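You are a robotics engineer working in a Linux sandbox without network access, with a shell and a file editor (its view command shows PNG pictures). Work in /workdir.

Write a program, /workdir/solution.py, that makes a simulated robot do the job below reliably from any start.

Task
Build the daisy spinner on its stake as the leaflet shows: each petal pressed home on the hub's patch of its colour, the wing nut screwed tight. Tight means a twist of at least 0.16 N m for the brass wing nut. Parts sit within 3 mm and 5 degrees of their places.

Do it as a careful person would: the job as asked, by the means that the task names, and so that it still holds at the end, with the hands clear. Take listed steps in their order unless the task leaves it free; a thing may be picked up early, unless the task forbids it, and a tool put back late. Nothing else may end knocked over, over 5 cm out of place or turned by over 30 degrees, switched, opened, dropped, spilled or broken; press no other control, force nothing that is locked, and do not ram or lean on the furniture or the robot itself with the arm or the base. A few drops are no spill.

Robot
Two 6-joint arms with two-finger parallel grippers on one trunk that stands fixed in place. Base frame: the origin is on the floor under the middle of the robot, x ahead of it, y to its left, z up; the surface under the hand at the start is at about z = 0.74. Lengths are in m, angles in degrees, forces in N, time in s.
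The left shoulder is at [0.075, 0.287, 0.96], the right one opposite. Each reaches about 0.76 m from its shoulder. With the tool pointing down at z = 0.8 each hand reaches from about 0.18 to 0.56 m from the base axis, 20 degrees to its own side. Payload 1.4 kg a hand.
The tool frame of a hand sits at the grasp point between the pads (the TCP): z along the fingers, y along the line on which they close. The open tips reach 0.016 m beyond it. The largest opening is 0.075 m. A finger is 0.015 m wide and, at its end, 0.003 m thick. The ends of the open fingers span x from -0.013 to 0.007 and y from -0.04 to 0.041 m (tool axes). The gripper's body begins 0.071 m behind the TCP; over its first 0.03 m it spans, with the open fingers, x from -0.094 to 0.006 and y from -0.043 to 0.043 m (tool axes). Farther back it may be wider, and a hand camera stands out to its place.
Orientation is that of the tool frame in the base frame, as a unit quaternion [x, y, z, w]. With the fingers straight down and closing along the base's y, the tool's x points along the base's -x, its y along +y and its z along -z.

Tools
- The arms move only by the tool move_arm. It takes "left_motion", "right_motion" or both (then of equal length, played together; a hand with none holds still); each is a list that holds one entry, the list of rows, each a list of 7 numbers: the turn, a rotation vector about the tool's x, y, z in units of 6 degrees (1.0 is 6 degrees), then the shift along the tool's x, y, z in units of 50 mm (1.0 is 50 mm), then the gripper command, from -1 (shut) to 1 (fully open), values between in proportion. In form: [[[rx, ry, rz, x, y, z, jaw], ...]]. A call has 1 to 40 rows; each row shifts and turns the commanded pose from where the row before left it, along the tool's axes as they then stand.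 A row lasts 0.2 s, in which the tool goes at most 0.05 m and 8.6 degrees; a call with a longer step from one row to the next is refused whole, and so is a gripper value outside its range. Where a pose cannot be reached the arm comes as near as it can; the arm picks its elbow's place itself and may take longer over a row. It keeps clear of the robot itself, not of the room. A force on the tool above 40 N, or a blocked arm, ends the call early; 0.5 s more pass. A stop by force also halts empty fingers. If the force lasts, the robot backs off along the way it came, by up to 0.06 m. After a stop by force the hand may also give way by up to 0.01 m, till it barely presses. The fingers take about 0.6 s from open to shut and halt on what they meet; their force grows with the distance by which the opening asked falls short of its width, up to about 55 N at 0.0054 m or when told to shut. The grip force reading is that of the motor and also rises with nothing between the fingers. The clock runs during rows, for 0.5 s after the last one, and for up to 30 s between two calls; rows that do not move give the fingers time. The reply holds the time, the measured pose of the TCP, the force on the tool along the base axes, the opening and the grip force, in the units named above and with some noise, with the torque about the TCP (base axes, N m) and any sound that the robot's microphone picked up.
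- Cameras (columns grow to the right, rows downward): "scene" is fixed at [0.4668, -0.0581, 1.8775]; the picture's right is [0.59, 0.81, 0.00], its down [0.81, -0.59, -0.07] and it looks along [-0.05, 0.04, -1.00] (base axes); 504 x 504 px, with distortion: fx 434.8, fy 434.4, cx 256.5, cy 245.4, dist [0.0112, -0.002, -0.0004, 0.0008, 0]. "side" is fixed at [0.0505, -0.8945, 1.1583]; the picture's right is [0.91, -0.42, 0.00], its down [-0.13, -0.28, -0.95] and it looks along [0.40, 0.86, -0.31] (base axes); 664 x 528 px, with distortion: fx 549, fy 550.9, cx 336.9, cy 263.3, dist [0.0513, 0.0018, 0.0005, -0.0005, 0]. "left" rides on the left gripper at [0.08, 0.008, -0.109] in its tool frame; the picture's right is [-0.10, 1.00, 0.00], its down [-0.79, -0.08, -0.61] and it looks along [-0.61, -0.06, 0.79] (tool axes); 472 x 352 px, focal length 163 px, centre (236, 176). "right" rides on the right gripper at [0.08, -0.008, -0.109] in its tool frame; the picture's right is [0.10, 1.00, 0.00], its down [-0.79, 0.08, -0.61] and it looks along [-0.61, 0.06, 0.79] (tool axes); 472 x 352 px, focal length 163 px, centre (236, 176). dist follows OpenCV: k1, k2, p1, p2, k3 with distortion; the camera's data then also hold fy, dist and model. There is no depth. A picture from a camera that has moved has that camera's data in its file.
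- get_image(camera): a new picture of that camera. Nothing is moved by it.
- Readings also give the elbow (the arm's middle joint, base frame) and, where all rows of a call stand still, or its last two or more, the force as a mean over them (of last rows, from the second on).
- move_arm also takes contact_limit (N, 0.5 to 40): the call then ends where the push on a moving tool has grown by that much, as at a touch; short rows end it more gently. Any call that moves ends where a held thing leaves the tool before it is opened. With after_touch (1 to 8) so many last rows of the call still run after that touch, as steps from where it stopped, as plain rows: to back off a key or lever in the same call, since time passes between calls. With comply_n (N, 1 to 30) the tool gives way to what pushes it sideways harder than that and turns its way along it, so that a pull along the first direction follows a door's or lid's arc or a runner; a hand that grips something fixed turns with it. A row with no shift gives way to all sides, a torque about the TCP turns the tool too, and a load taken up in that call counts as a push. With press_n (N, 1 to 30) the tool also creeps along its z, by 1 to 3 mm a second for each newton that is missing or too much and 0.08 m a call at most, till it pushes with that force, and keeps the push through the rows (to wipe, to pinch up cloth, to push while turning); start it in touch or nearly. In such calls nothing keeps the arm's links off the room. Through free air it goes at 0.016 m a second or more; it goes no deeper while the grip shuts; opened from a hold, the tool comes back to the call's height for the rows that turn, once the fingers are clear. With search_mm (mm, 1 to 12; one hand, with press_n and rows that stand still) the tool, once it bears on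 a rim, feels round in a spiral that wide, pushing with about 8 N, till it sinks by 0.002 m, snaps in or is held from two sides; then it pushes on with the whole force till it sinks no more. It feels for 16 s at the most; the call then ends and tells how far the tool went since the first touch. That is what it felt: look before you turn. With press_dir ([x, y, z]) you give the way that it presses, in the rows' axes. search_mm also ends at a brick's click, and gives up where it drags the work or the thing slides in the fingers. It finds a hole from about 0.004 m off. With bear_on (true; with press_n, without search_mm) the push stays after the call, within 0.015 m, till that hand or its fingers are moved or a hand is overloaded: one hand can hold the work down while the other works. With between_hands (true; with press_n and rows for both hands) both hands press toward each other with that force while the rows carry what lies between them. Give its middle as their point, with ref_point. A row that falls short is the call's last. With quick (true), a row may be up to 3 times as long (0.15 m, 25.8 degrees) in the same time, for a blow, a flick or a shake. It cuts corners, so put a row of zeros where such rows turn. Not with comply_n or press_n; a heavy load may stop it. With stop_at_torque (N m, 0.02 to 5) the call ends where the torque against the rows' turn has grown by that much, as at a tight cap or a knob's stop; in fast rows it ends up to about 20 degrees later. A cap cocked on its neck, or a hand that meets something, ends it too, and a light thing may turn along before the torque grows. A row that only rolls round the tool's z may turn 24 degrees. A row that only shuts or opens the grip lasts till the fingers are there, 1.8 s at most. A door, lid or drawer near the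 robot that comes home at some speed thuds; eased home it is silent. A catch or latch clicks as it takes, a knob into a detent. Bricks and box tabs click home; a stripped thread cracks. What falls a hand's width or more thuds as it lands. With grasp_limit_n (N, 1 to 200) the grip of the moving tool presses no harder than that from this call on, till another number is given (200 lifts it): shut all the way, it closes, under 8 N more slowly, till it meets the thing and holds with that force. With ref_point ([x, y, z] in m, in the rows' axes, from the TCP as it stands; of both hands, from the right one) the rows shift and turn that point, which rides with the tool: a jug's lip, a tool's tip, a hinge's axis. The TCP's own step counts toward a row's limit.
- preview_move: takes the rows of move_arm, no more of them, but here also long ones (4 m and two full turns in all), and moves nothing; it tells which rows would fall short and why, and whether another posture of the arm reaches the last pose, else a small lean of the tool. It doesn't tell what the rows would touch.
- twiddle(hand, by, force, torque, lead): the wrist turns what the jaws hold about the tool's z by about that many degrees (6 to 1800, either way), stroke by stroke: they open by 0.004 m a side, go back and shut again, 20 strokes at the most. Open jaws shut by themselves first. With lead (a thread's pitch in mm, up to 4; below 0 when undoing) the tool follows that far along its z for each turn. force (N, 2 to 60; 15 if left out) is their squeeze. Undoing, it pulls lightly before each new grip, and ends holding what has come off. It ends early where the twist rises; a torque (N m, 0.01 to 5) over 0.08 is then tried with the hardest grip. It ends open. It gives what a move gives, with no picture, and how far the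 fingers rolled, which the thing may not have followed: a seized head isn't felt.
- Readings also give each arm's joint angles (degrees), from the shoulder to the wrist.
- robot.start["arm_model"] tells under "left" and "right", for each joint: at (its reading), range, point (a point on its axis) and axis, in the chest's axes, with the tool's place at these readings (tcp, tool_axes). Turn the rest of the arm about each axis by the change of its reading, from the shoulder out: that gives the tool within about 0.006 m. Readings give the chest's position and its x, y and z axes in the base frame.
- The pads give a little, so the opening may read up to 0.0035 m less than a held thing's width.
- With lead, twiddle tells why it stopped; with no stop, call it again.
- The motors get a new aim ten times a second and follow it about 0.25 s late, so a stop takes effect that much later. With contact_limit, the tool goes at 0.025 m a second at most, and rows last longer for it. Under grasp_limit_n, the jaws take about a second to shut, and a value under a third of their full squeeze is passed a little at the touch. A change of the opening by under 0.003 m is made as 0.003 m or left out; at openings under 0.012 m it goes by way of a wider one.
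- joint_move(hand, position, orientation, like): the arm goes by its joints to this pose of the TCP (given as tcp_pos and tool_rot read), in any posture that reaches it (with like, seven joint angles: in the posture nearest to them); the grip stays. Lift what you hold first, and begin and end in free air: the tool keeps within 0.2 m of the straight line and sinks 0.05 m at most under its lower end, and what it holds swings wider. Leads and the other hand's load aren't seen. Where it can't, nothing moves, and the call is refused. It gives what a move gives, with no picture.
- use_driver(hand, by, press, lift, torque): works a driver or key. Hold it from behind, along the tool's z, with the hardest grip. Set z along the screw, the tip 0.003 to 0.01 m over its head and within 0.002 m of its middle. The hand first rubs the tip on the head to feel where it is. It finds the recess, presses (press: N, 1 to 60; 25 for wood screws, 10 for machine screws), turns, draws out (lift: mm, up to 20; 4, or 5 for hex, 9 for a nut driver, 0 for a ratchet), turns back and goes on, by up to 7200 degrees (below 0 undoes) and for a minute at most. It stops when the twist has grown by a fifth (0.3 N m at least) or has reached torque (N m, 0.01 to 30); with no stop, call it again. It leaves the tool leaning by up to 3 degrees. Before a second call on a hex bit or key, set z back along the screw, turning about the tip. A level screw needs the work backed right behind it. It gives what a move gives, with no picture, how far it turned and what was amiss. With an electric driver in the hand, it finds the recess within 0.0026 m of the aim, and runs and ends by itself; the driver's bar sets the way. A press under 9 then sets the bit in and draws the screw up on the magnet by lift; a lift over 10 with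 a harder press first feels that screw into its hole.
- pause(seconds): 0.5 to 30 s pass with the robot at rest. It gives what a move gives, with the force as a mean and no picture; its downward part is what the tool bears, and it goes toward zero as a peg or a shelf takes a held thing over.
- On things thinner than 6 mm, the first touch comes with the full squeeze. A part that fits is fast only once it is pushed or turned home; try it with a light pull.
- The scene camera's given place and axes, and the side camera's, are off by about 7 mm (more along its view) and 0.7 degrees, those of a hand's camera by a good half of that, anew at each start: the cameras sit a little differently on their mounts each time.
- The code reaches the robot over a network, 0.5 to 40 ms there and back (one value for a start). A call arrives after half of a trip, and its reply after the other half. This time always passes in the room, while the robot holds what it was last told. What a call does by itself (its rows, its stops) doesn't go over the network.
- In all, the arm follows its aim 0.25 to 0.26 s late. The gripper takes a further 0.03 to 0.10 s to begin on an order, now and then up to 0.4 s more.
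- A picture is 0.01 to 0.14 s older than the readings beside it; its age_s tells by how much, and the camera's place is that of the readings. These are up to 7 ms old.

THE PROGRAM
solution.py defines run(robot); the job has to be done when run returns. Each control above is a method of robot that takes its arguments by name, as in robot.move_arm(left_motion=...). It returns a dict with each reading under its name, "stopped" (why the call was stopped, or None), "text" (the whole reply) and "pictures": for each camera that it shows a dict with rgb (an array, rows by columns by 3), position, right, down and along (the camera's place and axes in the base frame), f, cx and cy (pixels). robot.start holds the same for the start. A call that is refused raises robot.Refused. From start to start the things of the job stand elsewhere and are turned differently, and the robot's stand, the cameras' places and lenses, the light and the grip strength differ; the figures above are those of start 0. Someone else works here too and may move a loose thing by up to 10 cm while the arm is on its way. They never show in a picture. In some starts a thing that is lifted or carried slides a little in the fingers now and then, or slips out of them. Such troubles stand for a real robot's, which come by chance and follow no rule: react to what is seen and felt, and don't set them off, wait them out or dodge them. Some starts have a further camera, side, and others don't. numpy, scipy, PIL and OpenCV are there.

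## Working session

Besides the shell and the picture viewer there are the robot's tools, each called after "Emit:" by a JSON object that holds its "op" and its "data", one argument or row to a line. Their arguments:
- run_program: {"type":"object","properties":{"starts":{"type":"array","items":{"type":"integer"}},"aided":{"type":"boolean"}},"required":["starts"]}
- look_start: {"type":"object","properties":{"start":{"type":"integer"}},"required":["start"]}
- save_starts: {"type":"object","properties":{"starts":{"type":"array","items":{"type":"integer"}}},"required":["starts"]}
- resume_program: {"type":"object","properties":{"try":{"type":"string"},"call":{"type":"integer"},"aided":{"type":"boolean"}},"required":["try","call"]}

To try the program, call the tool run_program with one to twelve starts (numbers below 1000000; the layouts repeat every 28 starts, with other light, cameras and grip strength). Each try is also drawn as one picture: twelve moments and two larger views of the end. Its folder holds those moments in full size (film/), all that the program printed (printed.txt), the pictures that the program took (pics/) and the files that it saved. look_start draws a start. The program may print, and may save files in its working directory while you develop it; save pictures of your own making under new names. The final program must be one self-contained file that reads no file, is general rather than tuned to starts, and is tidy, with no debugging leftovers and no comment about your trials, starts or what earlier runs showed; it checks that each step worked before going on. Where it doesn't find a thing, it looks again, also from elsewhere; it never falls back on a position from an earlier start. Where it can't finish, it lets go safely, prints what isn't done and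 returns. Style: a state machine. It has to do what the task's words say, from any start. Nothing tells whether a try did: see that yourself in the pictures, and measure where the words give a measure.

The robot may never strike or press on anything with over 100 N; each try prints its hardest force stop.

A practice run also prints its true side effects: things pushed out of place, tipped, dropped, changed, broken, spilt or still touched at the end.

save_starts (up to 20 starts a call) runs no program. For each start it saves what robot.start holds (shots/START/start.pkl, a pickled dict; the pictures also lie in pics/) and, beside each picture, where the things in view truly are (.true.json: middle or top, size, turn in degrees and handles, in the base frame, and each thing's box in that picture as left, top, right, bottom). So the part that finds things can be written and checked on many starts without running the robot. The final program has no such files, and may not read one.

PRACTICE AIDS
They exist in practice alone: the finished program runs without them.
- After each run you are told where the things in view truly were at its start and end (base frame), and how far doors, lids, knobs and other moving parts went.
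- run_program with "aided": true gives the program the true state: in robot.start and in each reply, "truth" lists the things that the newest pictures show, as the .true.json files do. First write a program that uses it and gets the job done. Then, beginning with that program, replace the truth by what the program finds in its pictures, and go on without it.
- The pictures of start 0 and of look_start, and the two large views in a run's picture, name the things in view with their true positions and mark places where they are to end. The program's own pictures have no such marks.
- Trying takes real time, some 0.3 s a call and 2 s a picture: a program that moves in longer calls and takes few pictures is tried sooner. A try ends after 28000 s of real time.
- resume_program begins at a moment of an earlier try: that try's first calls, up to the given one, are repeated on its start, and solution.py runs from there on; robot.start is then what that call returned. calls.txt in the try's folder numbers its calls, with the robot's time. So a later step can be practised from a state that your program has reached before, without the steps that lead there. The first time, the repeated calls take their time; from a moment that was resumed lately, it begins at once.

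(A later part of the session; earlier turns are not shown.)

```bash
cd /workdir && cat src/e_vision.py src/f_arm.py
```

```text
# ------------------------------------------------------------------ vision

TABLE_COLOUR = np.array([150.0, 160.0, 168.0])
# hue, its tolerance, least saturation, least and most strength (saturation plus half the brightness)
PAINTS = {'red': (1, 11, 0.42, 0, 9), 'orange': (25, 10, 0.55, 1.07, 9), 'yellow': (48, 11, 0.48, 0.95, 9),
          'green': (112, 24, 0.28, 0, 9), 'blue': (223, 14, 0.36, 0, 9), 'purple': (284, 24, 0.25, 0, 9),
          'brown': (18, 13, 0.3, 0, 1.0), 'wood': (23, 9, 0.42, 0, 1.12), 'pine': (34, 11, 0.24, 0, 1.05),
          'brass': (43, 18, 0.33, 0, 9), 'paper': (30, 35, 0.02, 0.4, 0.72)}
WORK_AREA = np.array([(x, y, TABLE) for x in np.arange(0.19, 0.66, 0.012) for y in np.arange(-0.55, 0.56, 0.012)])


def ramp(value, middle, width):
    return np.clip((value - middle) / np.float32(width) + 0.5, 0, 1)


def camera_pose(data):
    u, _, v = np.linalg.svd(np.column_stack([data['right'], data['down'], data['along']]))
    return pose(u @ v, data['position'])


class Picture:
    """A picture without distortion or colour cast, its camera's pose, and what stands in front of the camera."""

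    def __init__(self, data, place, blockers=(), table_colour=None):
        rgb = np.ascontiguousarray(data['rgb'])
        self.f, self.centre = data['f'], np.array([data['cx'], data['cy']]) - 0.5
        if 'dist' in data:
            lens = np.array([[self.f, 0, self.centre[0]], [0, data['fy'], self.centre[1]], [0, 0, 1]])
            plain = np.array([[self.f, 0, self.centre[0]], [0, self.f, self.centre[1]], [0, 0, 1]])
            rgb = cv2.undistort(rgb, lens, np.asarray(data['dist'], float), None, plain)
        self.size = np.array(rgb.shape[1::-1])
        self.pose, self.blockers = place, list(blockers)
        self.table_colour = self.find_table_colour(rgb, table_colour)
        self.rgb = (rgb * (TABLE_COLOUR / self.table_colour)).astype(np.float32)
        self.shares = {}

    def find_table_colour(self, rgb, expected):
        """The colour of the bare table, which serves as a grey card. It is the bluest of the large pale surfaces."""
        def tint(colours):
            return np.log(colours[..., ::2] / colours[..., 1:2])

        u, v = self.project(WORK_AREA[self.shows(WORK_AREA)]).round().astype(int).T
        colours = rgb[v, u].astype(float) + 1
        colour = TABLE_COLOUR if expected is None else expected
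        colours = colours[(colours[:, 1] > 0.55 * colour[1]) & (abs(tint(colours) - tint(colour)).max(1) < 0.3)]
        if expected is None and len(colours):
            colour = colours[np.argsort(colours[:, 2] / colours[:, 0])[int(0.75 * len(colours))]]
        for _ in range(2 if expected is None else 1):
            bare = abs(tint(colours) - tint(colour)).max(1) < 0.08
            if bare.sum() > 20:
                colour = np.median(colours[bare], 0)
        return colour

    def project(self, points):
        seen = apply(inv(self.pose), points)
        return self.f * seen[:, :2] / np.maximum(seen[:, 2:], 1e-3) + self.centre

    def ray(self, pixel):
        return self.pose[:3, :3] @ unit(np.r_[(pixel - self.centre) / self.f, 1])

    def detail(self, points):
        """About how many pixels a metre of the table takes at these points."""
        sights = self.pose[:3, 3] - points
        return self.f * np.sqrt(abs(sights[..., 2])) / np.linalg.norm(sights, axis=-1) ** 1.5

    def fronts(self, blockers):
        return [(shape, self.pose @ T) for shape, T in self.blockers] + list(blockers)

    def outlines(self, blockers):
        return [apply(T, corners) for shape, T in self.fronts(blockers) for corners in shape.corners]

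    def shows(self, points, blockers=(), border=2):
        """Which points are inside the picture, with nothing known in front of them."""
        pixels = self.project(points)
        shown = ((pixels > border) & (pixels < self.size - 1 - border)).all(1)
        for shape, place in self.fronts(blockers):
            back = inv(place)
            shown[shown] = ~shape.hides(apply(back, self.pose[:3, 3]), apply(back, points[shown]), 0.8 * MM, 2 * MM)
        return shown

    def share(self, paint):
        """How much each pixel looks like a paint, from 0 to 1."""
        if 'hsv' not in self.shares:
            self.shares['hsv'] = cv2.split(cv2.cvtColor(cv2.GaussianBlur(self.rgb, (0, 0), 0.6) / 255, cv2.COLOR_RGB2HSV))
        if paint not in self.shares:
            h, s, v = self.shares['hsv']
            if paint == 'dark':
                share = 1 - ramp(v, 0.45, 0.2)
            elif paint == 'vivid':
                share = ramp(s, 0.4, 0.1) * ramp(v, 0.3, 0.1)
            elif paint == 'white':
                share = ramp(v, 0.73, 0.1) * ramp(-s, -0.28, 0.1) * ramp(self.rgb[..., 0] - self.rgb[..., 2], -12, 10)
            else:
                hue, tolerance, least, weakest, strongest = PAINTS[paint]
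                share = (ramp(-abs((h - hue + 180) % 360 - 180), -tolerance, 0.7 * tolerance) * ramp(s, least, 0.14)
                         * ramp(s + v / 2, weakest, 0.12) * ramp(-s - v / 2, -strongest, 0.12) * ramp(v, 0.12, 0.1))
                if paint == 'brass':
                    share = np.maximum(share, ramp(v, 0.9, 0.1) * ramp(self.rgb[..., 0] - self.rgb[..., 2], -30, 10))
            self.shares[paint] = share.astype(np.float32)
        return self.shares[paint]


def sample(image, pixels, how=cv2.INTER_LINEAR):
    pixels = pixels.astype(np.float32)
    return cv2.remap(image, pixels[..., 0], pixels[..., 1], how, borderMode=cv2.BORDER_REPLICATE)


class Edges:
    """The edge points of a shape that should show in a picture, and the search for them across the edge."""

    def __init__(self, shape, T, picture, blockers=(), coloured=False):
        k, bounds = shape.edges_seen(apply(inv(T), picture.pose[:3, 3]))
        self.possible = int(bounds.sum())
        if coloured:
            k = k[bounds]
        k = k[picture.shows(apply(T, shape.points[k]), blockers)]
        self.picture, self.points, self.paints = picture, shape.points[k], shape.paints[k]
        self.pixels = picture.project(apply(T, self.points))
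        self.along = unit(picture.project(apply(T, self.points + 1e-4 * shape.along[k])) - self.pixels)
        outward = picture.project(apply(T, self.points + 1e-4 * unit(shape.outward[k]))) - self.pixels
        self.across = self.along[:, ::-1] * (1, -1)
        self.across *= np.where(np.sum(self.across * outward, 1) < 0, -1, 1)[:, None]

    def lines(self, steps, aside=0.0):
        return self.pixels[:, None] + steps[:, None] * self.across[:, None] + aside * self.along[:, None]

    def colour_along(self, steps):
        shares = np.zeros((len(self.points), len(steps)), np.float32)
        lines = self.lines(steps)
        for paint in set(self.paints):
            shares[self.paints == paint] = sample(self.picture.share(paint), lines[self.paints == paint])
        return shares

    def find_colour_ends(self, reach):
        """Offsets to where each point's paint ends, and their weights."""
        steps = np.arange(-reach - 2, reach + 2.1, 0.5)
        shares = self.colour_along(steps)
        fall = (shares[:, :-8] + shares[:, 2:-6] - shares[:, 6:-2] - shares[:, 8:]) / 2
        fall = fall + (shares[:, 3:-5] - shares[:, 5:-3]) / 4
        best = (fall * np.exp(-0.5 * (steps[4:-4] / reach) ** 2)).argmax(1)
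        return steps[4:-4][best], ramp(fall[np.arange(len(best)), best], 0.45, 0.4)

    def find_contrasts(self, reach):
        """Offsets to the nearest clear contrast, finer than a pixel, and their weights."""
        steps = np.arange(-reach - 1, reach + 1.01, 0.25)
        colours = sum(sample(self.picture.rgb, self.lines(steps, aside), cv2.INTER_CUBIC) for aside in (-0.5, 0.5))
        slope = 2 * np.linalg.norm(ndimage.gaussian_filter1d(colours, 2.0, axis=1, order=1), axis=2)
        before, at, after = slope[:, :-2], slope[:, 1:-1], slope[:, 2:]
        peaks = (at >= before) & (at > after) & (at > 5) & (abs(steps[1:-1]) <= reach)
        merit = peaks * np.sqrt(at) * np.exp(-2 * (steps[1:-1] / reach) ** 2)
        best = (np.arange(len(merit)), merit.argmax(1))
        fine = 0.125 * (before[best] - after[best]) / np.minimum(before[best] - 2 * at[best] + after[best], -1e-6)
        return steps[1:-1][best[1]] + np.clip(fine, -0.2, 0.2), peaks[best] * np.minimum(1, at[best] / 25)


COARSE, FINE = (10, 7, 5, 4), (2.5, 1.75, 1.5)
TRUSTED_POINTS = 300


def leeway(tilt, yaw, level, height, about=np.eye(4)):
    """How firmly a pose is known beforehand, if it may be off by so many degrees and mm in a frame fixed to the thing."""
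    return firmness_in(about, np.r_[np.radians([tilt, tilt, yaw]), level * MM, level * MM, height * MM])


def firmness_in(about, spread):
    R = about[:3, :3].T
    A = np.block([[R, np.zeros((3, 3))], [-R @ cross_matrix(about[:3, 3]), R]]) / np.asarray(spread)[:, None]
    return A.T @ A


def fit(shape, T, pictures, known, reaches=FINE, blockers=(), prior=None):
    """Moves a shape till its edges lie on those in the pictures. Returns its pose and how firmly that is known."""
    prior = T if prior is None else prior
    for reach in reaches:
        found = []
        for picture in pictures:
            edges = Edges(shape, T, picture, blockers, coloured=reach >= 3)
            if len(edges.points):
                offsets, weights = edges.find_colour_ends(reach) if reach >= 3 else edges.find_contrasts(reach)
                found.append((edges, edges.pixels + offsets[:, None] * edges.across, weights))
        for _ in range(3):
            firmness = known.copy()
            pull = firmness @ twist(inv(prior) @ T)
            for edges, targets, weights in found:
                picture = edges.picture
                local = inv(picture.pose) @ T
                seen = apply(local, edges.points)
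                flat = seen[:, :2] / seen[:, 2:]
                miss = np.sum((picture.f * flat + picture.centre - targets) * edges.across, 1)
                push = np.column_stack([edges.across, -np.sum(edges.across * flat, 1)]) * picture.f / seen[:, 2:]
                push = push @ local[:3, :3]
                J = np.hstack([np.cross(edges.points, push), push])
                w = weights / (1 + (miss / (0.3 * reach)) ** 2) / max(1.1, 0.5 * reach) ** 2
                w /= 1 + w.sum() / TRUSTED_POINTS
                firmness += J.T @ (J * w[:, None])
                pull += J.T @ (w * miss)
            T = T @ untwist(-np.linalg.solve(firmness, pull))
    return T, firmness


def silhouette(picture, outlines, corner, size):
    """A mask of convex bodies, each given by its corners, in a window of a picture."""
    mask = np.zeros(size[::-1], np.uint8)
    back = inv(picture.pose)
    for corners in outlines:
        corners = corners[apply(back, corners)[:, 2] > 0.01]
        if len(corners) > 2:
            cv2.fillConvexPoly(mask, cv2.convexHull(((picture.project(corners) - corner) * 8).astype(np.int32)), 1, shift=3)
    return mask


def search(shape, poses, picture, radius, blockers=()):
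    """Slides each pose level by up to a radius to where the colours match best. Returns scores and poses, best first."""
    middles = np.array([apply(T, shape.middle) for T in poses])
    pixels = picture.project(np.vstack([apply(T, shape.hull) for T in poses]))
    reach = math.ceil(min(90, radius * picture.f / max(0.05, apply(inv(picture.pose), middles[0])[2])))
    corner = np.floor(np.maximum(pixels.min(0) - 4, -reach)).astype(int)
    size = np.ceil(np.minimum(pixels.max(0) + 4, picture.size + reach)).astype(int) - corner
    if size.min() < 4:
        return []
    window = np.moveaxis(np.mgrid[:size[1] + 2 * reach, :size[0] + 2 * reach][::-1], 0, 2) + corner - reach
    shown = 1 - silhouette(picture, picture.outlines(blockers), corner - reach, size + 2 * reach)
    shown = (shown * ((window >= 0) & (window < picture.size)).all(2)).astype(np.float32)
    shares = {paint: shown * sample(picture.share(paint), window) for paint in shape.colours}
    offsets = np.hypot(*np.mgrid[-reach:reach + 1, -reach:reach + 1]) / reach
    found = []
    for T, middle in zip(poses, middles):
        scores, area = 0, 1
        for paint in shape.colours:
            mask = silhouette(picture, [apply(T, c) for c, own in shape.patches if own == paint], corner, size)
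            rim = cv2.dilate(mask, np.ones((7, 7), np.uint8)) - cv2.dilate(mask, np.ones((3, 3), np.uint8))
            scores = scores + cv2.matchTemplate(shares[paint], 2 * mask.astype(np.float32) - rim, cv2.TM_CCORR)
            scores = scores - 0.6 * cv2.matchTemplate(shown, mask.astype(np.float32), cv2.TM_CCORR)
            area += 1.4 * int(mask.sum())
        scores = scores / area - 0.03 * offsets - (offsets > 1)
        row, column = np.unravel_index(scores.argmax(), scores.shape)
        ray = picture.ray(picture.project(middle[None])[0] + (column - reach, row - reach))
        eye = picture.pose[:3, 3]
        found.append((float(scores.max()), shift(*(eye + ray * (middle[2] - eye[2]) / min(ray[2], -0.05) - middle)) @ T))
    return sorted(found, key=lambda option: -option[0])


def likeness(shape, T, picture, blockers=()):
    """How well a picture bears out a pose (0 to 1), and what part of the outline it could show."""
    edges = Edges(shape, T, picture, blockers, coloured=True)
    if len(edges.points) < 5:
        return 0.0, 0.0
    shares = edges.colour_along(np.array([-2.0, -1.2, 1.5, 2.2]))
    colour = np.clip(shares[:, :2].max(1) - shares[:, 2:].min(1), 0, 1)
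    offsets, weights = edges.find_contrasts(1.5)
    sharp = np.sqrt(weights) * np.exp(-0.5 * (offsets / 0.6) ** 2)
    return float(np.mean((colour + sharp) / 2)), len(edges.points) / edges.possible


# ---------------------------------------------------------------- the arms

STIFFNESS = np.array([80.0, 80, 80, 10, 10, 10])
STICKING = np.radians([0.22, 0.75, 0.45, 0.35, 0.35, 0.35])
WIDEST = 0.075
MOUNTS = {'left': untwist(np.array([-0.4965, -0.5473, 1.6016, 0.08, 0.0079, -0.1092])),
          'right': untwist(np.array([-0.5335, -0.4837, 1.4155, 0.08, -0.0079, -0.1088]))}
# joint offsets, shift of the arm's foot, play in the turret
USUAL_ERROR = np.r_[np.zeros(9), 0.12 * DEG]
ERROR_SPREAD = np.r_[np.radians([1.0, 0.7, 0.7, 3, 3, 3]), 0.015, 0.015, 0.012, 0.08 * DEG]


class Setback(Exception):
    """A step did not go as planned."""


class Arm:
    """One arm. Poses are true ones: the readings' errors are learnt from the hand's camera."""

    def __init__(self, robot, side):
        self.robot, self.side = robot, side
        self.error, self.mount, self.sightings = USUAL_ERROR.copy(), MOUNTS[side], []
        self.table_colour = None
        self.slack, self.bias, self.lead = 0.0, np.zeros(6), np.zeros(6)
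        self.joints, self.snaps = None, 0
        self.take(robot.start)
        self.command, self.opening = self.read_pose, WIDEST

    def take(self, reply):
        side = self.side
        self.reply = reply
        self.snaps += 'snap' in str(reply.get('heard', ''))
        self.read_pose = pose(Rotation.from_quat(reply[side + '_tool_rot']).as_matrix(), reply[side + '_tcp_pos'])
        self.width = reply[side + '_gripper_width']
        self.force = np.array(reply.get(side + '_mean force', reply[side + '_wrist_force']))
        self.moment = np.array(reply[side + '_moment'])
        angles, k = np.radians(reply[side + '_joint angles']), SIDES[side]
        q = np.array([-k * angles[0], angles[1], angles[3] - 90 * DEG, angles[4],
                      k * (angles[5] - 90 * DEG), -k * angles[6]])
        weights = np.r_[[1.0] * 3, [4.0] * 3]
        miss = twist(inv(forward(side, q)) @ self.read_pose) * weights
        J = jacobian(side, q) * weights[:, None]
        q += np.linalg.solve(J.T @ J + np.eye(6), J.T @ miss)
        if self.joints is not None:
            self.slack = float(np.clip(self.slack + (q[0] - self.joints[0]) / max(self.error[9], 0.03 * DEG), -1, 1))
        self.joints = q

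    def true_pose(self, q, slack, error=None):
        error = self.error if error is None else error
        q = q + error[:6]
        q[0] -= slack * error[9]
        return shift(*error[6:9]) @ forward(self.side, q)

    @property
    def pose(self):
        return self.true_pose(self.joints, self.slack)

    def solve(self, T):
        """The joint readings at which the tool truly is at T."""
        return inverse(self.side, shift(*-self.error[6:9]) @ T) - self.error[:6]

    # seeing

    def look(self):
        data = self.robot.get_image(camera=self.side)['pictures'][self.side]
        blockers = [(hand_shape_seen(self.width), inv(self.mount))]
        picture = Picture(data, self.pose @ self.mount, blockers, self.table_colour)
        picture.joints, picture.slack = self.joints, self.slack
        return picture

    def find_mount(self):
        """Finds where the camera sits on the hand, from the outline of the fingers."""
        picture = self.look()
        picture.blockers = []
        shape, expected = fingers_shape(self.width), self.pose @ self.mount @ inv(MOUNTS[self.side])
        T, _ = fit(shape, expected, [picture], leeway(0.3, 0.3, 4, 4), COARSE + FINE)
        self.mount = inv(T) @ picture.pose
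        return likeness(shape, T, picture)[0]

    def learn(self, picture, seen, firmness, truly):
        """Corrects the readings' errors by a thing that was seen at one pose and is known to be at another."""
        doubt = np.linalg.inv(firmness) + np.linalg.inv(leeway(0.15, 0.12, 0.4, 0.4))
        weights = np.linalg.inv(np.linalg.cholesky(doubt))
        self.sightings.append((picture.joints, picture.slack, self.mount @ inv(picture.pose) @ seen, inv(truly), weights))

        def misses(error):
            return np.array([w @ twist(back @ self.true_pose(q, slack, error) @ held)
                             for q, slack, held, back, w in self.sightings])

        for _ in range(3):
            now = misses(self.error)
            J = np.stack([(misses(self.error + 1e-3 * step) - now) / 1e-3 for step in np.diag(ERROR_SPREAD)], 2)
            trust = 1 / np.sqrt(1 + np.sum(now ** 2, 1) / 24) if len(now) > 3 else np.ones(len(now))
            J, now = (J * trust[:, None, None]).reshape(-1, 10), (now * trust[:, None]).ravel()
            off = (self.error - USUAL_ERROR) / ERROR_SPREAD
            self.error = self.error - ERROR_SPREAD * np.linalg.solve(J.T @ J + np.eye(10), J.T @ now + off)
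        picture.pose = self.true_pose(picture.joints, picture.slack) @ self.mount
        return misses(self.error)

    # moving

    def rows(self, commands):
        rows, at = [], self.command
        for T in commands:
            distance, angle = gap(at, T)
            count = max(1, math.ceil(max(distance / 0.048, angle / (8.3 * DEG))))
            for step in [between(at, T, (i + 1) / count) for i in range(count)]:
                move = twist(inv(at) @ step)
                rows.append([float(v) for v in np.r_[move[:3] / (6 * DEG), move[3:] / 0.05, 2 * self.opening / WIDEST - 1]])
                at = step
        return rows

    def play(self, commands, **options):
        """Sends commanded poses, one to a row."""
        rows = self.rows(commands)
        self.command = commands[-1]
        for first in range(0, len(rows), 40):
            reply = self.robot.move_arm(**{self.side + '_motion': [rows[first:first + 40]]}, **options)
            self.take(reply)
            if reply['stopped'] or 'out of reach' in reply['text']:
                self.command, self.lead = self.read_pose, np.zeros(6)
                raise Setback(f"the {self.side} arm was stopped: {reply['stopped'] or 'out of reach'}")

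    def commands(self, way, force=None, torque=None):
        """The commands that take the soft, sticking joints along a way while the tool pushes."""
        commands, at = [], self.joints.copy()
        at[0] -= self.slack * self.error[9]
        for q in way:
            going = abs(q - at) > 0.03 * DEG
            self.lead = np.where(going, np.sign(q - at) * (STICKING + np.eye(6)[0] * self.error[9]), self.lead)
            at = np.where(going, q, at)
            aim = q + self.lead + self.bias
            if force is not None:
                R = self.true_pose(q, 0)[:3, :3]
                wrench = np.r_[R.T @ (np.zeros(3) if torque is None else torque), R.T @ force]
                aim = aim + jacobian(self.side, q + self.error[:6]).T @ wrench / STIFFNESS
            commands.append(forward(self.side, np.clip(aim, LOW - 2.5 * DEG, HIGH + 2.5 * DEG)))
        return commands

    def follow(self, way, free=True, **options):
        """Goes along a list of joint readings; in free air it learns how the joints hang."""
        self.play(self.commands(list(way) + [way[-1]]), **options)
        if free:
            wanted = way[-1] + np.eye(6)[0] * self.slack * self.error[9]
            self.bias = np.clip(self.bias + 0.4 * np.clip(wanted - self.joints, -0.6 * DEG, 0.6 * DEG), -2 * DEG, 2 * DEG)

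    def line(self, T, pace, start=None):
        """The joint readings along a straight line, at this pace in m/s."""
        start = self.pose if start is None else start
        distance, angle = gap(start, T)
        count = max(1, math.ceil(max(distance, 0.2 * angle) / (0.2 * pace)))
        way = [self.solve(between(start, T, (i + 1) / count)) for i in range(count)]
        if min(room(q) for q in way) < -2 * DEG:
            raise Setback(f'the {self.side} arm cannot reach along that line')
        return way

    def move(self, T, pace=0.1, free=True):
        self.follow(self.line(T, pace), free)

    def settle(self, T, within=0.6 * MM):
        """Goes to a pose in free air, and tries again while the joints stick short of it."""
        for _ in range(4):
            self.move(T, 0.04)
            if np.linalg.norm((apply(self.pose, TIP * Z) - apply(T, TIP * Z)) * (1, 1, 0.4)) < within:
                break

    def push(self, poses, force):
        """Pushes with a force while it goes through some poses, one to a row."""
        self.play(self.commands([self.solve(T) for T in poses], force))

    def arc(self, goal, start=None):
        """The joint readings of an even swing of all joints."""
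        start = self.joints if start is None else start
        count = max(1, math.ceil(abs(goal - start) @ (0.45, 0.4, 0.3, 0.2, 0.2, 0.15) / 0.055),
                    math.ceil(abs(goal - start).max() / (7 * DEG)))
        return [start + (goal - start) * (i + 1) / count for i in range(count)]

    def allowed(self, way):
        """Whether the robot will go this way, as far as its own body is concerned."""
        rows = self.rows([forward(self.side, q) for q in way])[:40]
        return 'fall short' not in self.robot.preview_move(**{self.side + '_motion': [rows]})['text']

    def grip(self, opening, force=None):
        self.opening = float(np.clip(opening, 0, WIDEST))
        self.play([self.command], **({} if force is None else {'grasp_limit_n': force}))


def hand_shape_seen(opening):
    """What the hand's camera sees of the hand."""
    shape = Shape()
    for side in (-1, 1):
        shape.loft(*finger_sections(side, opening))
    return shape.box(-95, 8, -46, 46, -101, -61).drum(36, -200, -101, 8, (-44, 0)).done()
```

```bash
cd /workdir && cat src/g_plan.py
```

```text
# ------------------------------------------------------------ room to move

CELL, CORNER, CELLS = 0.002, np.array([-0.1, -0.8]), np.array([550, 800])
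# For each grade of room, the clearance (mm) of fingers and load to the side and below, and that of the palm.
GRADES = ((0, 0, 4), (2, 0.5, 8), (4, 1, 14), (14, 16, 22))
TIGHT, FAIR, AMPLE, PASSING = range(4)
HOVER = 0.05


def top_view(shape, T):
    """The height of a shape's top over the cells of the map (0 beside it), and the cells that this tile takes."""
    def span(corners):
        cells = (apply(T, corners)[:, :2] - CORNER) / CELL
        return np.clip([cells.min(0) - 1, cells.max(0) + 2], 0, CELLS).astype(int)

    first, last = span(shape.hull)
    tile = np.zeros(last - first, np.float32)
    for planes, corners in zip(shape.pieces, shape.corners):
        (i0, j0), (i1, j1) = span(corners)
        normals = planes[:, :3] @ T[:3, :3].T
        cells = CORNER + CELL * (np.moveaxis(np.mgrid[i0:i1, j0:j1], 0, 2) + 0.5)
        heights = (planes[:, 3] + normals @ T[:3, 3] + 0.7 * MM - cells @ normals[:, :2].T) / (normals[:, 2] + 1e-9)
        up = normals[:, 2] + 1e-9 > 0
        top, bottom = heights[..., up].min(2), heights[..., ~up].max(2)
        part = tile[i0 - first[0]:i1 - first[0], j0 - first[1]:j1 - first[1]]
        np.maximum(part, np.where(top >= bottom, top, 0), out=part)
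    return tile, np.s_[first[0]:last[0], first[1]:last[1]]


@functools.lru_cache(64)
def tile_of(name, place):
    return top_view(SHAPES[name], np.frombuffer(place).reshape(4, 4))


@functools.lru_cache(None)
def cloud_of(name):
    return SHAPES[name].cloud(5)


@functools.lru_cache(None)
def hand_clouds(*openings):
    """Points on the fingers, which move between these openings (mm), and on the palm."""
    stretches = [(opening, np.s_[:2], 3.5) for opening in set(openings)]
    stretches += [(opening, np.s_[1:4], 7) for opening in set(openings)] + [(max(openings), np.s_[3:], 11)]
    fingers = [Shape().loft(*finger_sections(side, opening * MM)[levels]).done().cloud(spacing)
               for opening, levels, spacing in stretches for side in (-1, 1)]
    return np.vstack(fingers), palm_shape(max(openings) * MM).cloud(16)


class Relief:
    """The heights of the table and the things on it, each also widened by some margins."""

    def __init__(self, places):
        heights = np.full(CELLS, TABLE, np.float32)
        for name, T in places.items():
            tile, cells = tile_of(name, T.tobytes())
            np.maximum(heights[cells], tile, out=heights[cells])
        self.widened = {0: heights}
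        for step in range(1, 12):
            heights = cv2.dilate(heights, cv2.getStructuringElement(cv2.MORPH_CROSS if step % 2 == 0 else cv2.MORPH_RECT, (3, 3)))
            if any(2 * step in (grade[0], grade[2]) for grade in GRADES):
                self.widened[2 * step] = heights

    def dips(self, points):
        """How deep each point lies under the relief."""
        i, j = np.clip(((points[:, :2] - CORNER) / CELL).astype(int), 0, CELLS - 1).T
        return self.widened[0][i, j] - points[:, 2]

    def depths(self, poses, points, margins):
        """How deep the points dip into the relief at each pose, for each (side, below) margin in mm."""
        depths = np.empty((len(poses), len(margins)))
        for first in range(0, len(poses), 200):
            T = poses[first:first + 200].astype(np.float32)
            x, y, z = np.moveaxis(T[:, :3, :3] @ points.T.astype(np.float32) + T[:, :3, 3:], 1, 0)
            i, j = (np.clip(((v - np.float32(CORNER[k])) / np.float32(CELL)).astype(np.int32), 0, CELLS[k] - 1)
                    for k, v in enumerate((x, y)))
            cells = i * np.int32(CELLS[1]) + j
            for k, (side, below) in enumerate(margins):
                depths[first:first + 200, k] = (self.widened[side].ravel()[cells] - z).max(1) + below * MM
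        return depths

    def lack(self, poses, openings, grades, load=None):
        """How much room the hand lacks at each pose for each grade; below 0 it has that room."""
        fingers, palm = hand_clouds(*(round(opening / MM) for opening in openings))
        fingers = fingers if load is None else np.vstack([fingers, load])
        return np.maximum(self.depths(poses, fingers, [GRADES[g][:2] for g in grades]),
                          self.depths(poses, palm, [GRADES[g][2:] * 2 for g in grades]))


def covers(upper, lower, places):
    """Whether one thing lies or hangs over another."""
    (a, a_cells), (b, b_cells) = (tile_of(name, places[name].tobytes()) for name in (upper, lower))
    shared = [(max(p.start, q.start), min(p.stop, q.stop)) for p, q in zip(a_cells, b_cells)]
    if any(start >= stop for start, stop in shared):
        return False
    a, b = (tile[tuple(slice(start - c.start, stop - c.start) for (start, stop), c in zip(shared, cells))]
            for tile, cells in ((a, a_cells), (b, b_cells)))
    both = (a > 0) & (b > 0)
    return bool(both.sum() > 12 and np.mean(a[both] - b[both]) > 0)


def strain(arm, poses):
    """What it costs to reach poses and to hover over them: nothing with room in all joints, endless out of reach."""
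    least = np.minimum(room(arm.solve(poses)), room(arm.solve(shift(z=HOVER) @ poses)) + 2 * DEG) / DEG
    return np.where(least > 3, 1.5 * np.exp((3 - least) / 4), np.inf)


def effort(arm, relief, poses, openings):
    """What it costs to bring the hand to each of these poses from above."""
    costs = strain(arm, poses)
    near = np.isfinite(costs)
    short = relief.lack(poses[near], openings, (TIGHT, FAIR, AMPLE)) > 0
    costs[near] += np.where(short[:, 0], np.inf, 3.0 * short[:, 1] + short[:, 2])
    return costs


def raised(side, q, up, back):
    """The joints with the tool higher and nearer to the turret, and the wrist bent as before."""
    q = q.copy()
    goal = forward(side, q)[:3, 3] + (-back * math.cos(q[0]), -back * math.sin(q[0]), up)
    for _ in range(4):
        T = forward(side, q)
        J = T[:3, :3] @ jacobian(side, q)[3:, 1:3]
        q[1:3] += np.linalg.solve(J.T @ J + 1e-4 * np.eye(2), J.T @ (goal - T[:3, 3]))
        q[1:3] = np.clip(q[1:3], LOW[1:3] + 3 * DEG, HIGH[1:3] - 3 * DEG)
    return q


def ways(arm, relief, goal, load=None):
    """Ways from where the arm stands to a posture that touch nothing, the shortest and roomiest first."""
    start, found = arm.joints, []
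    lifts = ((0, 0), (0.03, 0), (0.07, 0.01), (0.12, 0.04), (0.06, -0.05), (0.18, 0))
    for first, second in [(a, b) for a in lifts for b in lifts if a == b or (0, 0) in (a, b)]:
        stops = [start, raised(arm.side, start, *first), raised(arm.side, goal, *second), goal]
        way = [q for a, b in zip(stops, stops[1:]) if abs(a - b).max() > 1e-3 for q in arm.arc(b, a)] or [goal]
        steps = np.array([start] + way)
        samples = np.vstack([steps[:-1] + s * np.diff(steps, axis=0) for s in (0.25, 0.5, 0.75, 1)])
        lack = relief.lack(np.array([arm.true_pose(q, 0) for q in samples]), (arm.width, arm.opening), (TIGHT, PASSING), load)
        ends = relief.lack(np.array([arm.pose, arm.true_pose(goal, 0)]), (arm.width, arm.opening), (TIGHT, PASSING), load)
        if lack[:, 0].max() <= max(0, ends[0, 0]):
            found.append((len(way) + 60 * np.maximum(lack[:, 1], 0).sum() + 1500 * max(0, lack[:, 1].max() - max(0, *ends[:, 1])), way))
            if lack[:, 1].max() <= 0 and first == second:
                break
    return [way for _, way in sorted(found, key=lambda option: option[0])]


# ------------------------------------------------------- grips and regrips

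def tool_pose(yaw, pitch, tips=(0, 0, 0)):
    """The tool's pose with its fingertips at a point. With no yaw and a positive pitch they lean ahead, along x."""
    return pose(rot(Z * yaw) @ rot(-Y * pitch) @ np.diag([-1.0, 1, -1]), tips) @ shift(-0.7 * MM, 0, -TIP)


def outward(arm, point):
    """The heading from the arm's turret to a point."""
    return heading(point - TURRET * (1, SIDES[arm.side], 1))


def leaning(arm, point, lean, yaw, pitch=0, roll=0):
    """The tool's axes, turned by some degrees from upright and then leant so that the fingers point away from the turret."""
    return (rot(Z * outward(arm, point)) @ rot(-Y * lean * DEG) @ rot(Z * yaw * DEG) @ rot(X * roll * DEG)
            @ tool_pose(0, pitch * DEG)[:3, :3])


@dataclass
class Grip:
    """A way to hold a part: the tool's pose in the part's frame, and the opening (m) before and after shutting."""
    pose: np.ndarray
    opening: float
    width: float
    force: float
    cost: float
    for_building: bool

    @property
    def release(self):
        return min(self.opening - 0.001, self.width + 0.0085)


@functools.lru_cache(None)
def grips_for(name):
    grips = []

    def add(yaw, pitch, tips, opening, width, force, cost, for_building, deeper=0.0):
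        T = tool_pose(yaw * DEG, pitch * DEG, np.array(tips) * MM) @ shift(z=deeper * MM)
        fingers, palm = (SHAPES[name].distance(apply(T, cloud)).min() for cloud in hand_clouds(opening))
        if fingers > 1 * MM and palm > 5 * MM:
            grips.append(Grip(T, opening * MM, width * MM, force, cost, for_building))

    if name == 'nut':
        for yaw in (90, 270):
            for pitch in range(-130, 131, 10):
                lean = min(abs(abs(pitch) - 90), 45) * DEG
                add(yaw, pitch, (0, 0, 17), 58, 45.2, 20, 0.5, False, (7 - 5.3 * math.sin(lean)) / math.cos(lean))
        for yaw in (0, 180):
            for pitch in (-15, 0, 12, 24, 36):
                add(yaw, pitch, (0, 0, 4 + abs(pitch) / 24), 31, 16.5, 30, (pitch / 25) ** 2, True)
    elif name in PATCHES:
        for yaw in (0, 180):
            for pitch in (-25, -12, 0, 12, 24, 36, 46):
                for x, opening, cost in ((1, 28, 0), (1, 22, 1.5), (13, 28, 0.3), (24, 28, 0.5), (24, 22, 2)):
                    add(yaw, pitch, (x, 0, 5 + abs(pitch) / 46), opening, 13.3, 200, cost + (pitch / 35) ** 2, x == 1 and -20 < pitch < 40)
    else:
        for yaw in range(0, 360, 30):
            for pitch in (-15, 0, 14, 28, 40):
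                if name == 'hub':
                    add(yaw, pitch, (0, 0, 16 + abs(pitch) / 40), 31, 23, 30, (pitch / 30) ** 2 + (0.5 if yaw % 60 else 0), True)
                else:
                    for opening, cost in ((70, 0), (64, 1.5)):
                        add(yaw, pitch, (0, 0, 4 + abs(pitch) / 40), opening, 53.5, 30, cost + (pitch / 35) ** 2, True)
    return grips


def kind_of(name):
    return 'petal' if name in PATCHES else name


def set_down(name, T):
    """A pose raised or lowered till the thing stands on the table."""
    return shift(z=TABLE - apply(T, SHAPES[name].hull)[:, 2].min()) @ T


def at_rest(name, T):
    """The pose of a thing that lies on the bare table about as it does at T."""
    if name == 'nut' and T[2, 2] < 0.7:
        R = frame(T[:3, 2] * (1, 1, 0), T[:3, 0])[:3, :3]
    else:
        R = rot(Z * heading(T[:3, 0])) @ rot(X * (-13 * DEG if name in PATCHES else 0))
    middle = SHAPES[name].middle
    return set_down(name, pose(R, apply(T, middle) - R @ middle))


@functools.lru_cache(None)
def rests_for(name):
    """How a part can rest on the table, about the origin, and from which poses it settles into that (with a cost)."""
    def resting(axis, *angles):
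        poses = [set_down(name, turn(axis, angle * DEG) @ shift(-SHAPES[name].middle[0])) for angle, _ in angles]
        return poses[0], [(T, cost) for T, (_, cost) in zip(poses, angles)]

    if name == 'nut':
        return [resting(X, (0, 0), (10, 0.5), (-10, 0.5), (19, 1.5), (-19, 1.5), (27, 3), (-27, 3)), resting(X, (90, 1))]
    return [resting(X, (-13, 0), (0, 0.3)) if name in PATCHES else resting(X, (0, 0))]


def stances(name, T):
    """The poses into which the shutting fingers can bring a part that lies at T, each with a cost."""
    if name == 'nut' and abs(T[2, 2]) < 0.7:
        return [(frame(T[:3, 2] * (1, 1, 0), np.cross(Z, T[:3, 2]) * np.sign(T[2, 1] + 1e-9), T[:3, 3]), 0.0)]
    if name not in PATCHES:
        return [(T, 0.0)]
    roll, options = math.atan2(T[2, 1], T[2, 2]) / DEG, []
    for to in sorted({round(np.clip(roll, -34, 34)), -30, -21, -7, 0, 11, 21, 30}, key=lambda to: abs(to - roll)):
        if abs(to - roll) < 36 or (abs(to - roll) < 45 and abs(roll) < 20):
            rolled = T @ shift(z=0.00575) @ turn(X, (to - roll) * DEG) @ shift(z=-0.00575)
            rise = max(0.0, 0.0137 * abs(math.sin(to * DEG)) - 0.004) if abs(to) > 15 else 0.0
            options.append((shift(z=rise) @ rolled, abs(to - roll) / 13 + (to / 20) ** 2))
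    return options or [(T, np.inf)]


REGRIP = 6.0
# Points on each part (mm) where fingertips can press to drag it, and a cost for each.
TOUCHES = {'petal': ((22, 0, 11.5, 0), (58, 0, 8, 1), (85, 0, 8, 2)), 'nut': ((0, 0, 7, 0),), 'centre': ((0, 0, 16, 0),),
           'hub': ((0, 0, 24, 0), *((*point, 0.5) for point in ring(36, 12, 12)[1::2]))}


class Route:
    """The cheapest way to bring a part to one of its goals, if need be by setting it down to take it anew."""

    def __init__(self, name, arms, places, goals, goal_places):
        self.name, self.arms, self.grips = name, arms, grips_for(name)
        self.places, self.goals = places, goals
        self.relief, self.goal_relief = Relief(places), Relief(goal_places)
        self.rests = None

    def efforts(self, arm, relief, poses, grips, letting_go=False):
        """The cost of each grip on the part at each pose."""
        costs = np.empty((len(poses), len(grips)))
        for opening, width in {(grip.opening, grip.width) for grip in grips}:
            k = [i for i, grip in enumerate(grips) if (grip.opening, grip.width) == (opening, width)]
            tools = np.asarray(poses)[:, None] @ np.array([grips[i].pose for i in k])
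            openings = (grips[k[0]].release, width) if letting_go else (opening, width + 0.004)
            costs[:, k] = effort(arm, relief, tools.reshape(-1, 4, 4), openings).reshape(len(poses), -1)
        return costs

    def building(self, arm, grips):
        """The cost of building the part in with each grip, at each goal."""
        costs = self.efforts(arm, self.goal_relief, [T for T, _ in self.goals], grips, letting_go=True)
        return costs + np.array([[cost] for _, cost in self.goals]) + [0 if grip.for_building else np.inf for grip in grips]

    def setting_down(self, arm, grips):
        """The cost of setting the part down with each grip, at each free place and from each of its poses there."""
        return self.efforts(arm, self.spot_relief, self.drops, grips) + self.drop_costs[:, None]

    def find_rests(self):
        """Finds the free places to set the part down, and the cost of going on from each."""
        if self.rests is not None:
            return
        self.spot_relief = Relief({**self.places, 'rotor': self.places['stake']})
        rests, drops, spots = [], [], free_spots(self.spot_relief)
        for rest, options in rests_for(self.name):
            frames = np.array([pose(rot(Z * yaw * DEG), (x, y, 0)) for x, y in spots for yaw in range(0, 360, 30)])
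            crowded = self.spot_relief.depths(shift(z=0.002) @ frames @ rest, cloud_of(self.name), ((8, 0), (14, 0))) > 0
            for place, near in zip(frames[~crowded[:, 0]], crowded[~crowded[:, 0], 1]):
                drops += [(place @ T, cost + near, len(rests)) for T, cost in options]
                rests.append(place @ rest)
        if not rests:
            raise Setback(f'there is no free place to set down the {self.name}')
        self.rests = np.array(rests)
        self.drops, self.drop_costs, self.drop_rests = (np.array(column) for column in zip(*drops))
        own = np.array([grip.cost for grip in self.grips])
        self.puts = {arm: self.setting_down(arm, self.grips) for arm in self.arms}
        first = np.unique(self.drop_rests, return_index=True)[1]
        takes = {arm: self.puts[arm][first] + own for arm in self.arms}
        builds = {arm: self.building(arm, self.grips).min(0) for arm in self.arms}
        self.values = np.full(len(rests), np.inf)
        for _ in range(3):
            onward = {arm: np.minimum(builds[arm], self.relaying(self.puts[arm]).min(0)) for arm in self.arms}
            self.values = np.min([(takes[arm] + onward[arm]).min(1) for arm in self.arms], axis=0)

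    def relaying(self, puts):
        return REGRIP + puts + self.values[self.drop_rests, None]

    def routes(self, poses, extras, aside, banned=()):
        """The cost of the whole route for each arm, each of these poses of the part and each grip."""
        takes = np.array([self.efforts(arm, self.relief, poses, self.grips) + np.array(extras)[:, None]
                          + [np.inf if (arm, i) in banned else grip.cost for i, grip in enumerate(self.grips)]
                          for arm in self.arms])
        onward = np.array([self.building(arm, self.grips).min(0) + (np.inf if aside else 0) for arm in self.arms])
        if np.isfinite(takes).any() and (takes + onward[:, None]).min() > takes.min() + REGRIP:
            self.find_rests()
            onward = np.minimum(onward, [self.relaying(self.puts[arm]).min(0) for arm in self.arms])
        return takes + onward[:, None]

    def can_take(self, T):
        poses = [stance for stance, cost in stances(self.name, T) if np.isfinite(cost)]
        return bool(poses) and any(np.isfinite(self.efforts(arm, self.relief, poses, self.grips)).any() for arm in self.arms)

    def best_take(self, T, aside, banned=()):
        """The cost of the whole route, and the arm, grip and stance with which to take the part."""
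        poses, extras = zip(*stances(self.name, T))
        costs = self.routes(poses, extras, aside, banned)
        arm, stance, grip = np.unravel_index(costs.argmin(), costs.shape)
        return float(costs.min()), self.arms[arm], int(grip), poses[stance]

    def touches(self, arm, T):
        """Poses in which the shut fingertips rest on the part, with their costs, best first."""
        poses, costs = [], []
        for *point, cost in TOUCHES[kind_of(self.name)]:
            point = apply(T, np.array(point) * MM)
            for lean in (-15, 0, 12, 24, 36, 46, 56):
                for yaw in (0, -45, 45, -90, 90):
                    poses.append(pose(leaning(arm, point, lean, yaw), point) @ shift(-0.7 * MM, 0, -TIP))
                    costs.append(cost + (lean / 45) ** 2 + abs(yaw) / 180)
        poses, costs = np.array(poses), np.array(costs)
        own = Relief({self.name: T})
        rise = own.depths(poses, hand_clouds(0)[0], ((0, 0),))[:, 0]
        tips = own.depths(poses, hand_clouds(0)[0][hand_clouds(0)[0][:, 2] > TIP - 2 * MM], ((0, 0),))[:, 0]
        poses[:, 2, 3] += rise
        costs += effort(arm, self.relief, poses, (0,)) + np.where(rise > tips + 0.5 * MM, np.inf, 0)
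        return [(costs[k], poses[k]) for k in np.argsort(costs)[:4] if np.isfinite(costs[k])]

    def best_slide(self, T, aside):
        """The cost of the whole route, and the arm, its pose and the shift with which to drag the part to a better place."""
        lengths, cloud, rest = np.arange(0.01, 0.165, 0.01), cloud_of(self.name), at_rest(self.name, T)
        shifts = np.array([[shift(*length * rot(Z * angle * DEG)[:, 0]) for length in lengths] for angle in range(0, 360, 20)])

        def dips(P, side):
            return self.relief.depths((shifts @ P).reshape(-1, 4, 4), cloud, ((side, -2.5),)).reshape(shifts.shape[:2])

        caught = np.maximum.accumulate(dips(T, 0), 1) > np.maximum(0, self.relief.dips(apply(T, cloud)).max() - lengths / 5)
        ends = shifts[..., :2, 3] + apply(T, SHAPES[self.name].middle)[:2]
        values = np.where(caught | (dips(rest, 4) > 0) | (ends[..., 0] < 0.2), np.inf, 25 * lengths)
        values += 0.3 * np.cumsum(dips(T, 8) > 0, 1)
        values[:, ::2] = np.inf
        free = np.isfinite(values)
        best = (np.inf, None, None, None)
        touches = [(arm, *touch) for arm in self.arms for touch in self.touches(arm, T)]
        if touches and free.any():
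            values[free] += self.routes(shifts[free] @ rest, np.zeros(free.sum()), aside).min((0, 2))
            for arm, cost, tool in touches:
                along = effort(arm, self.relief, (shifts @ tool).reshape(-1, 4, 4), (0,)).reshape(values.shape)
                costs = REGRIP + cost + values + np.maximum.accumulate(along, 1)
                k = np.unravel_index(costs.argmin(), costs.shape)
                if costs[k] < best[0]:
                    best = (float(costs[k]), arm, tool, shifts[k])
        return best

    def best_put(self, arm, grip, aside=False):
        """Where to bring the held part: the index of a goal, or else the poses to let it go at and to find it at."""
        builds = self.building(arm, [grip])[:, 0] + (np.inf if aside else 0)
        if builds.min() > REGRIP:
            self.find_rests()
            relays = self.relaying(self.setting_down(arm, [grip]))[:, 0]
            if relays.min() < builds.min():
                return None, self.drops[relays.argmin()], self.rests[self.drop_rests[relays.argmin()]]
        if not np.isfinite(builds.min()):
            raise Setback(f'the {self.name} cannot be put anywhere with this grip')
        return int(builds.argmin()), None, None


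def free_spots(relief, count=36):
    """Well spread places on the table with the most room around them."""
    heights = relief.widened[0]
    x, y = np.moveaxis(CORNER + CELL * (np.moveaxis(np.indices(CELLS), 0, 2) + 0.5), 2, 0)
    bare = (heights <= TABLE + 1e-4) & (x > 0.19) & (x < 0.72) & (abs(y) < 0.52)
    around = np.minimum(cv2.distanceTransform(bare.astype(np.uint8), cv2.DIST_L2, 5) * CELL, 0.07)
    merit = np.where((around > 0.03) & (x < 0.62) & (abs(y) < 0.42), around - 0.12 * np.hypot(x - 0.33, y), -np.inf)
    spots = []
    while len(spots) < count and np.isfinite(merit.max()):
        k = np.unravel_index(merit.argmax(), merit.shape)
        spots.append((x[k], y[k]))
        merit[np.hypot(x - x[k], y - y[k]) < 0.04] = -np.inf
    return spots
```

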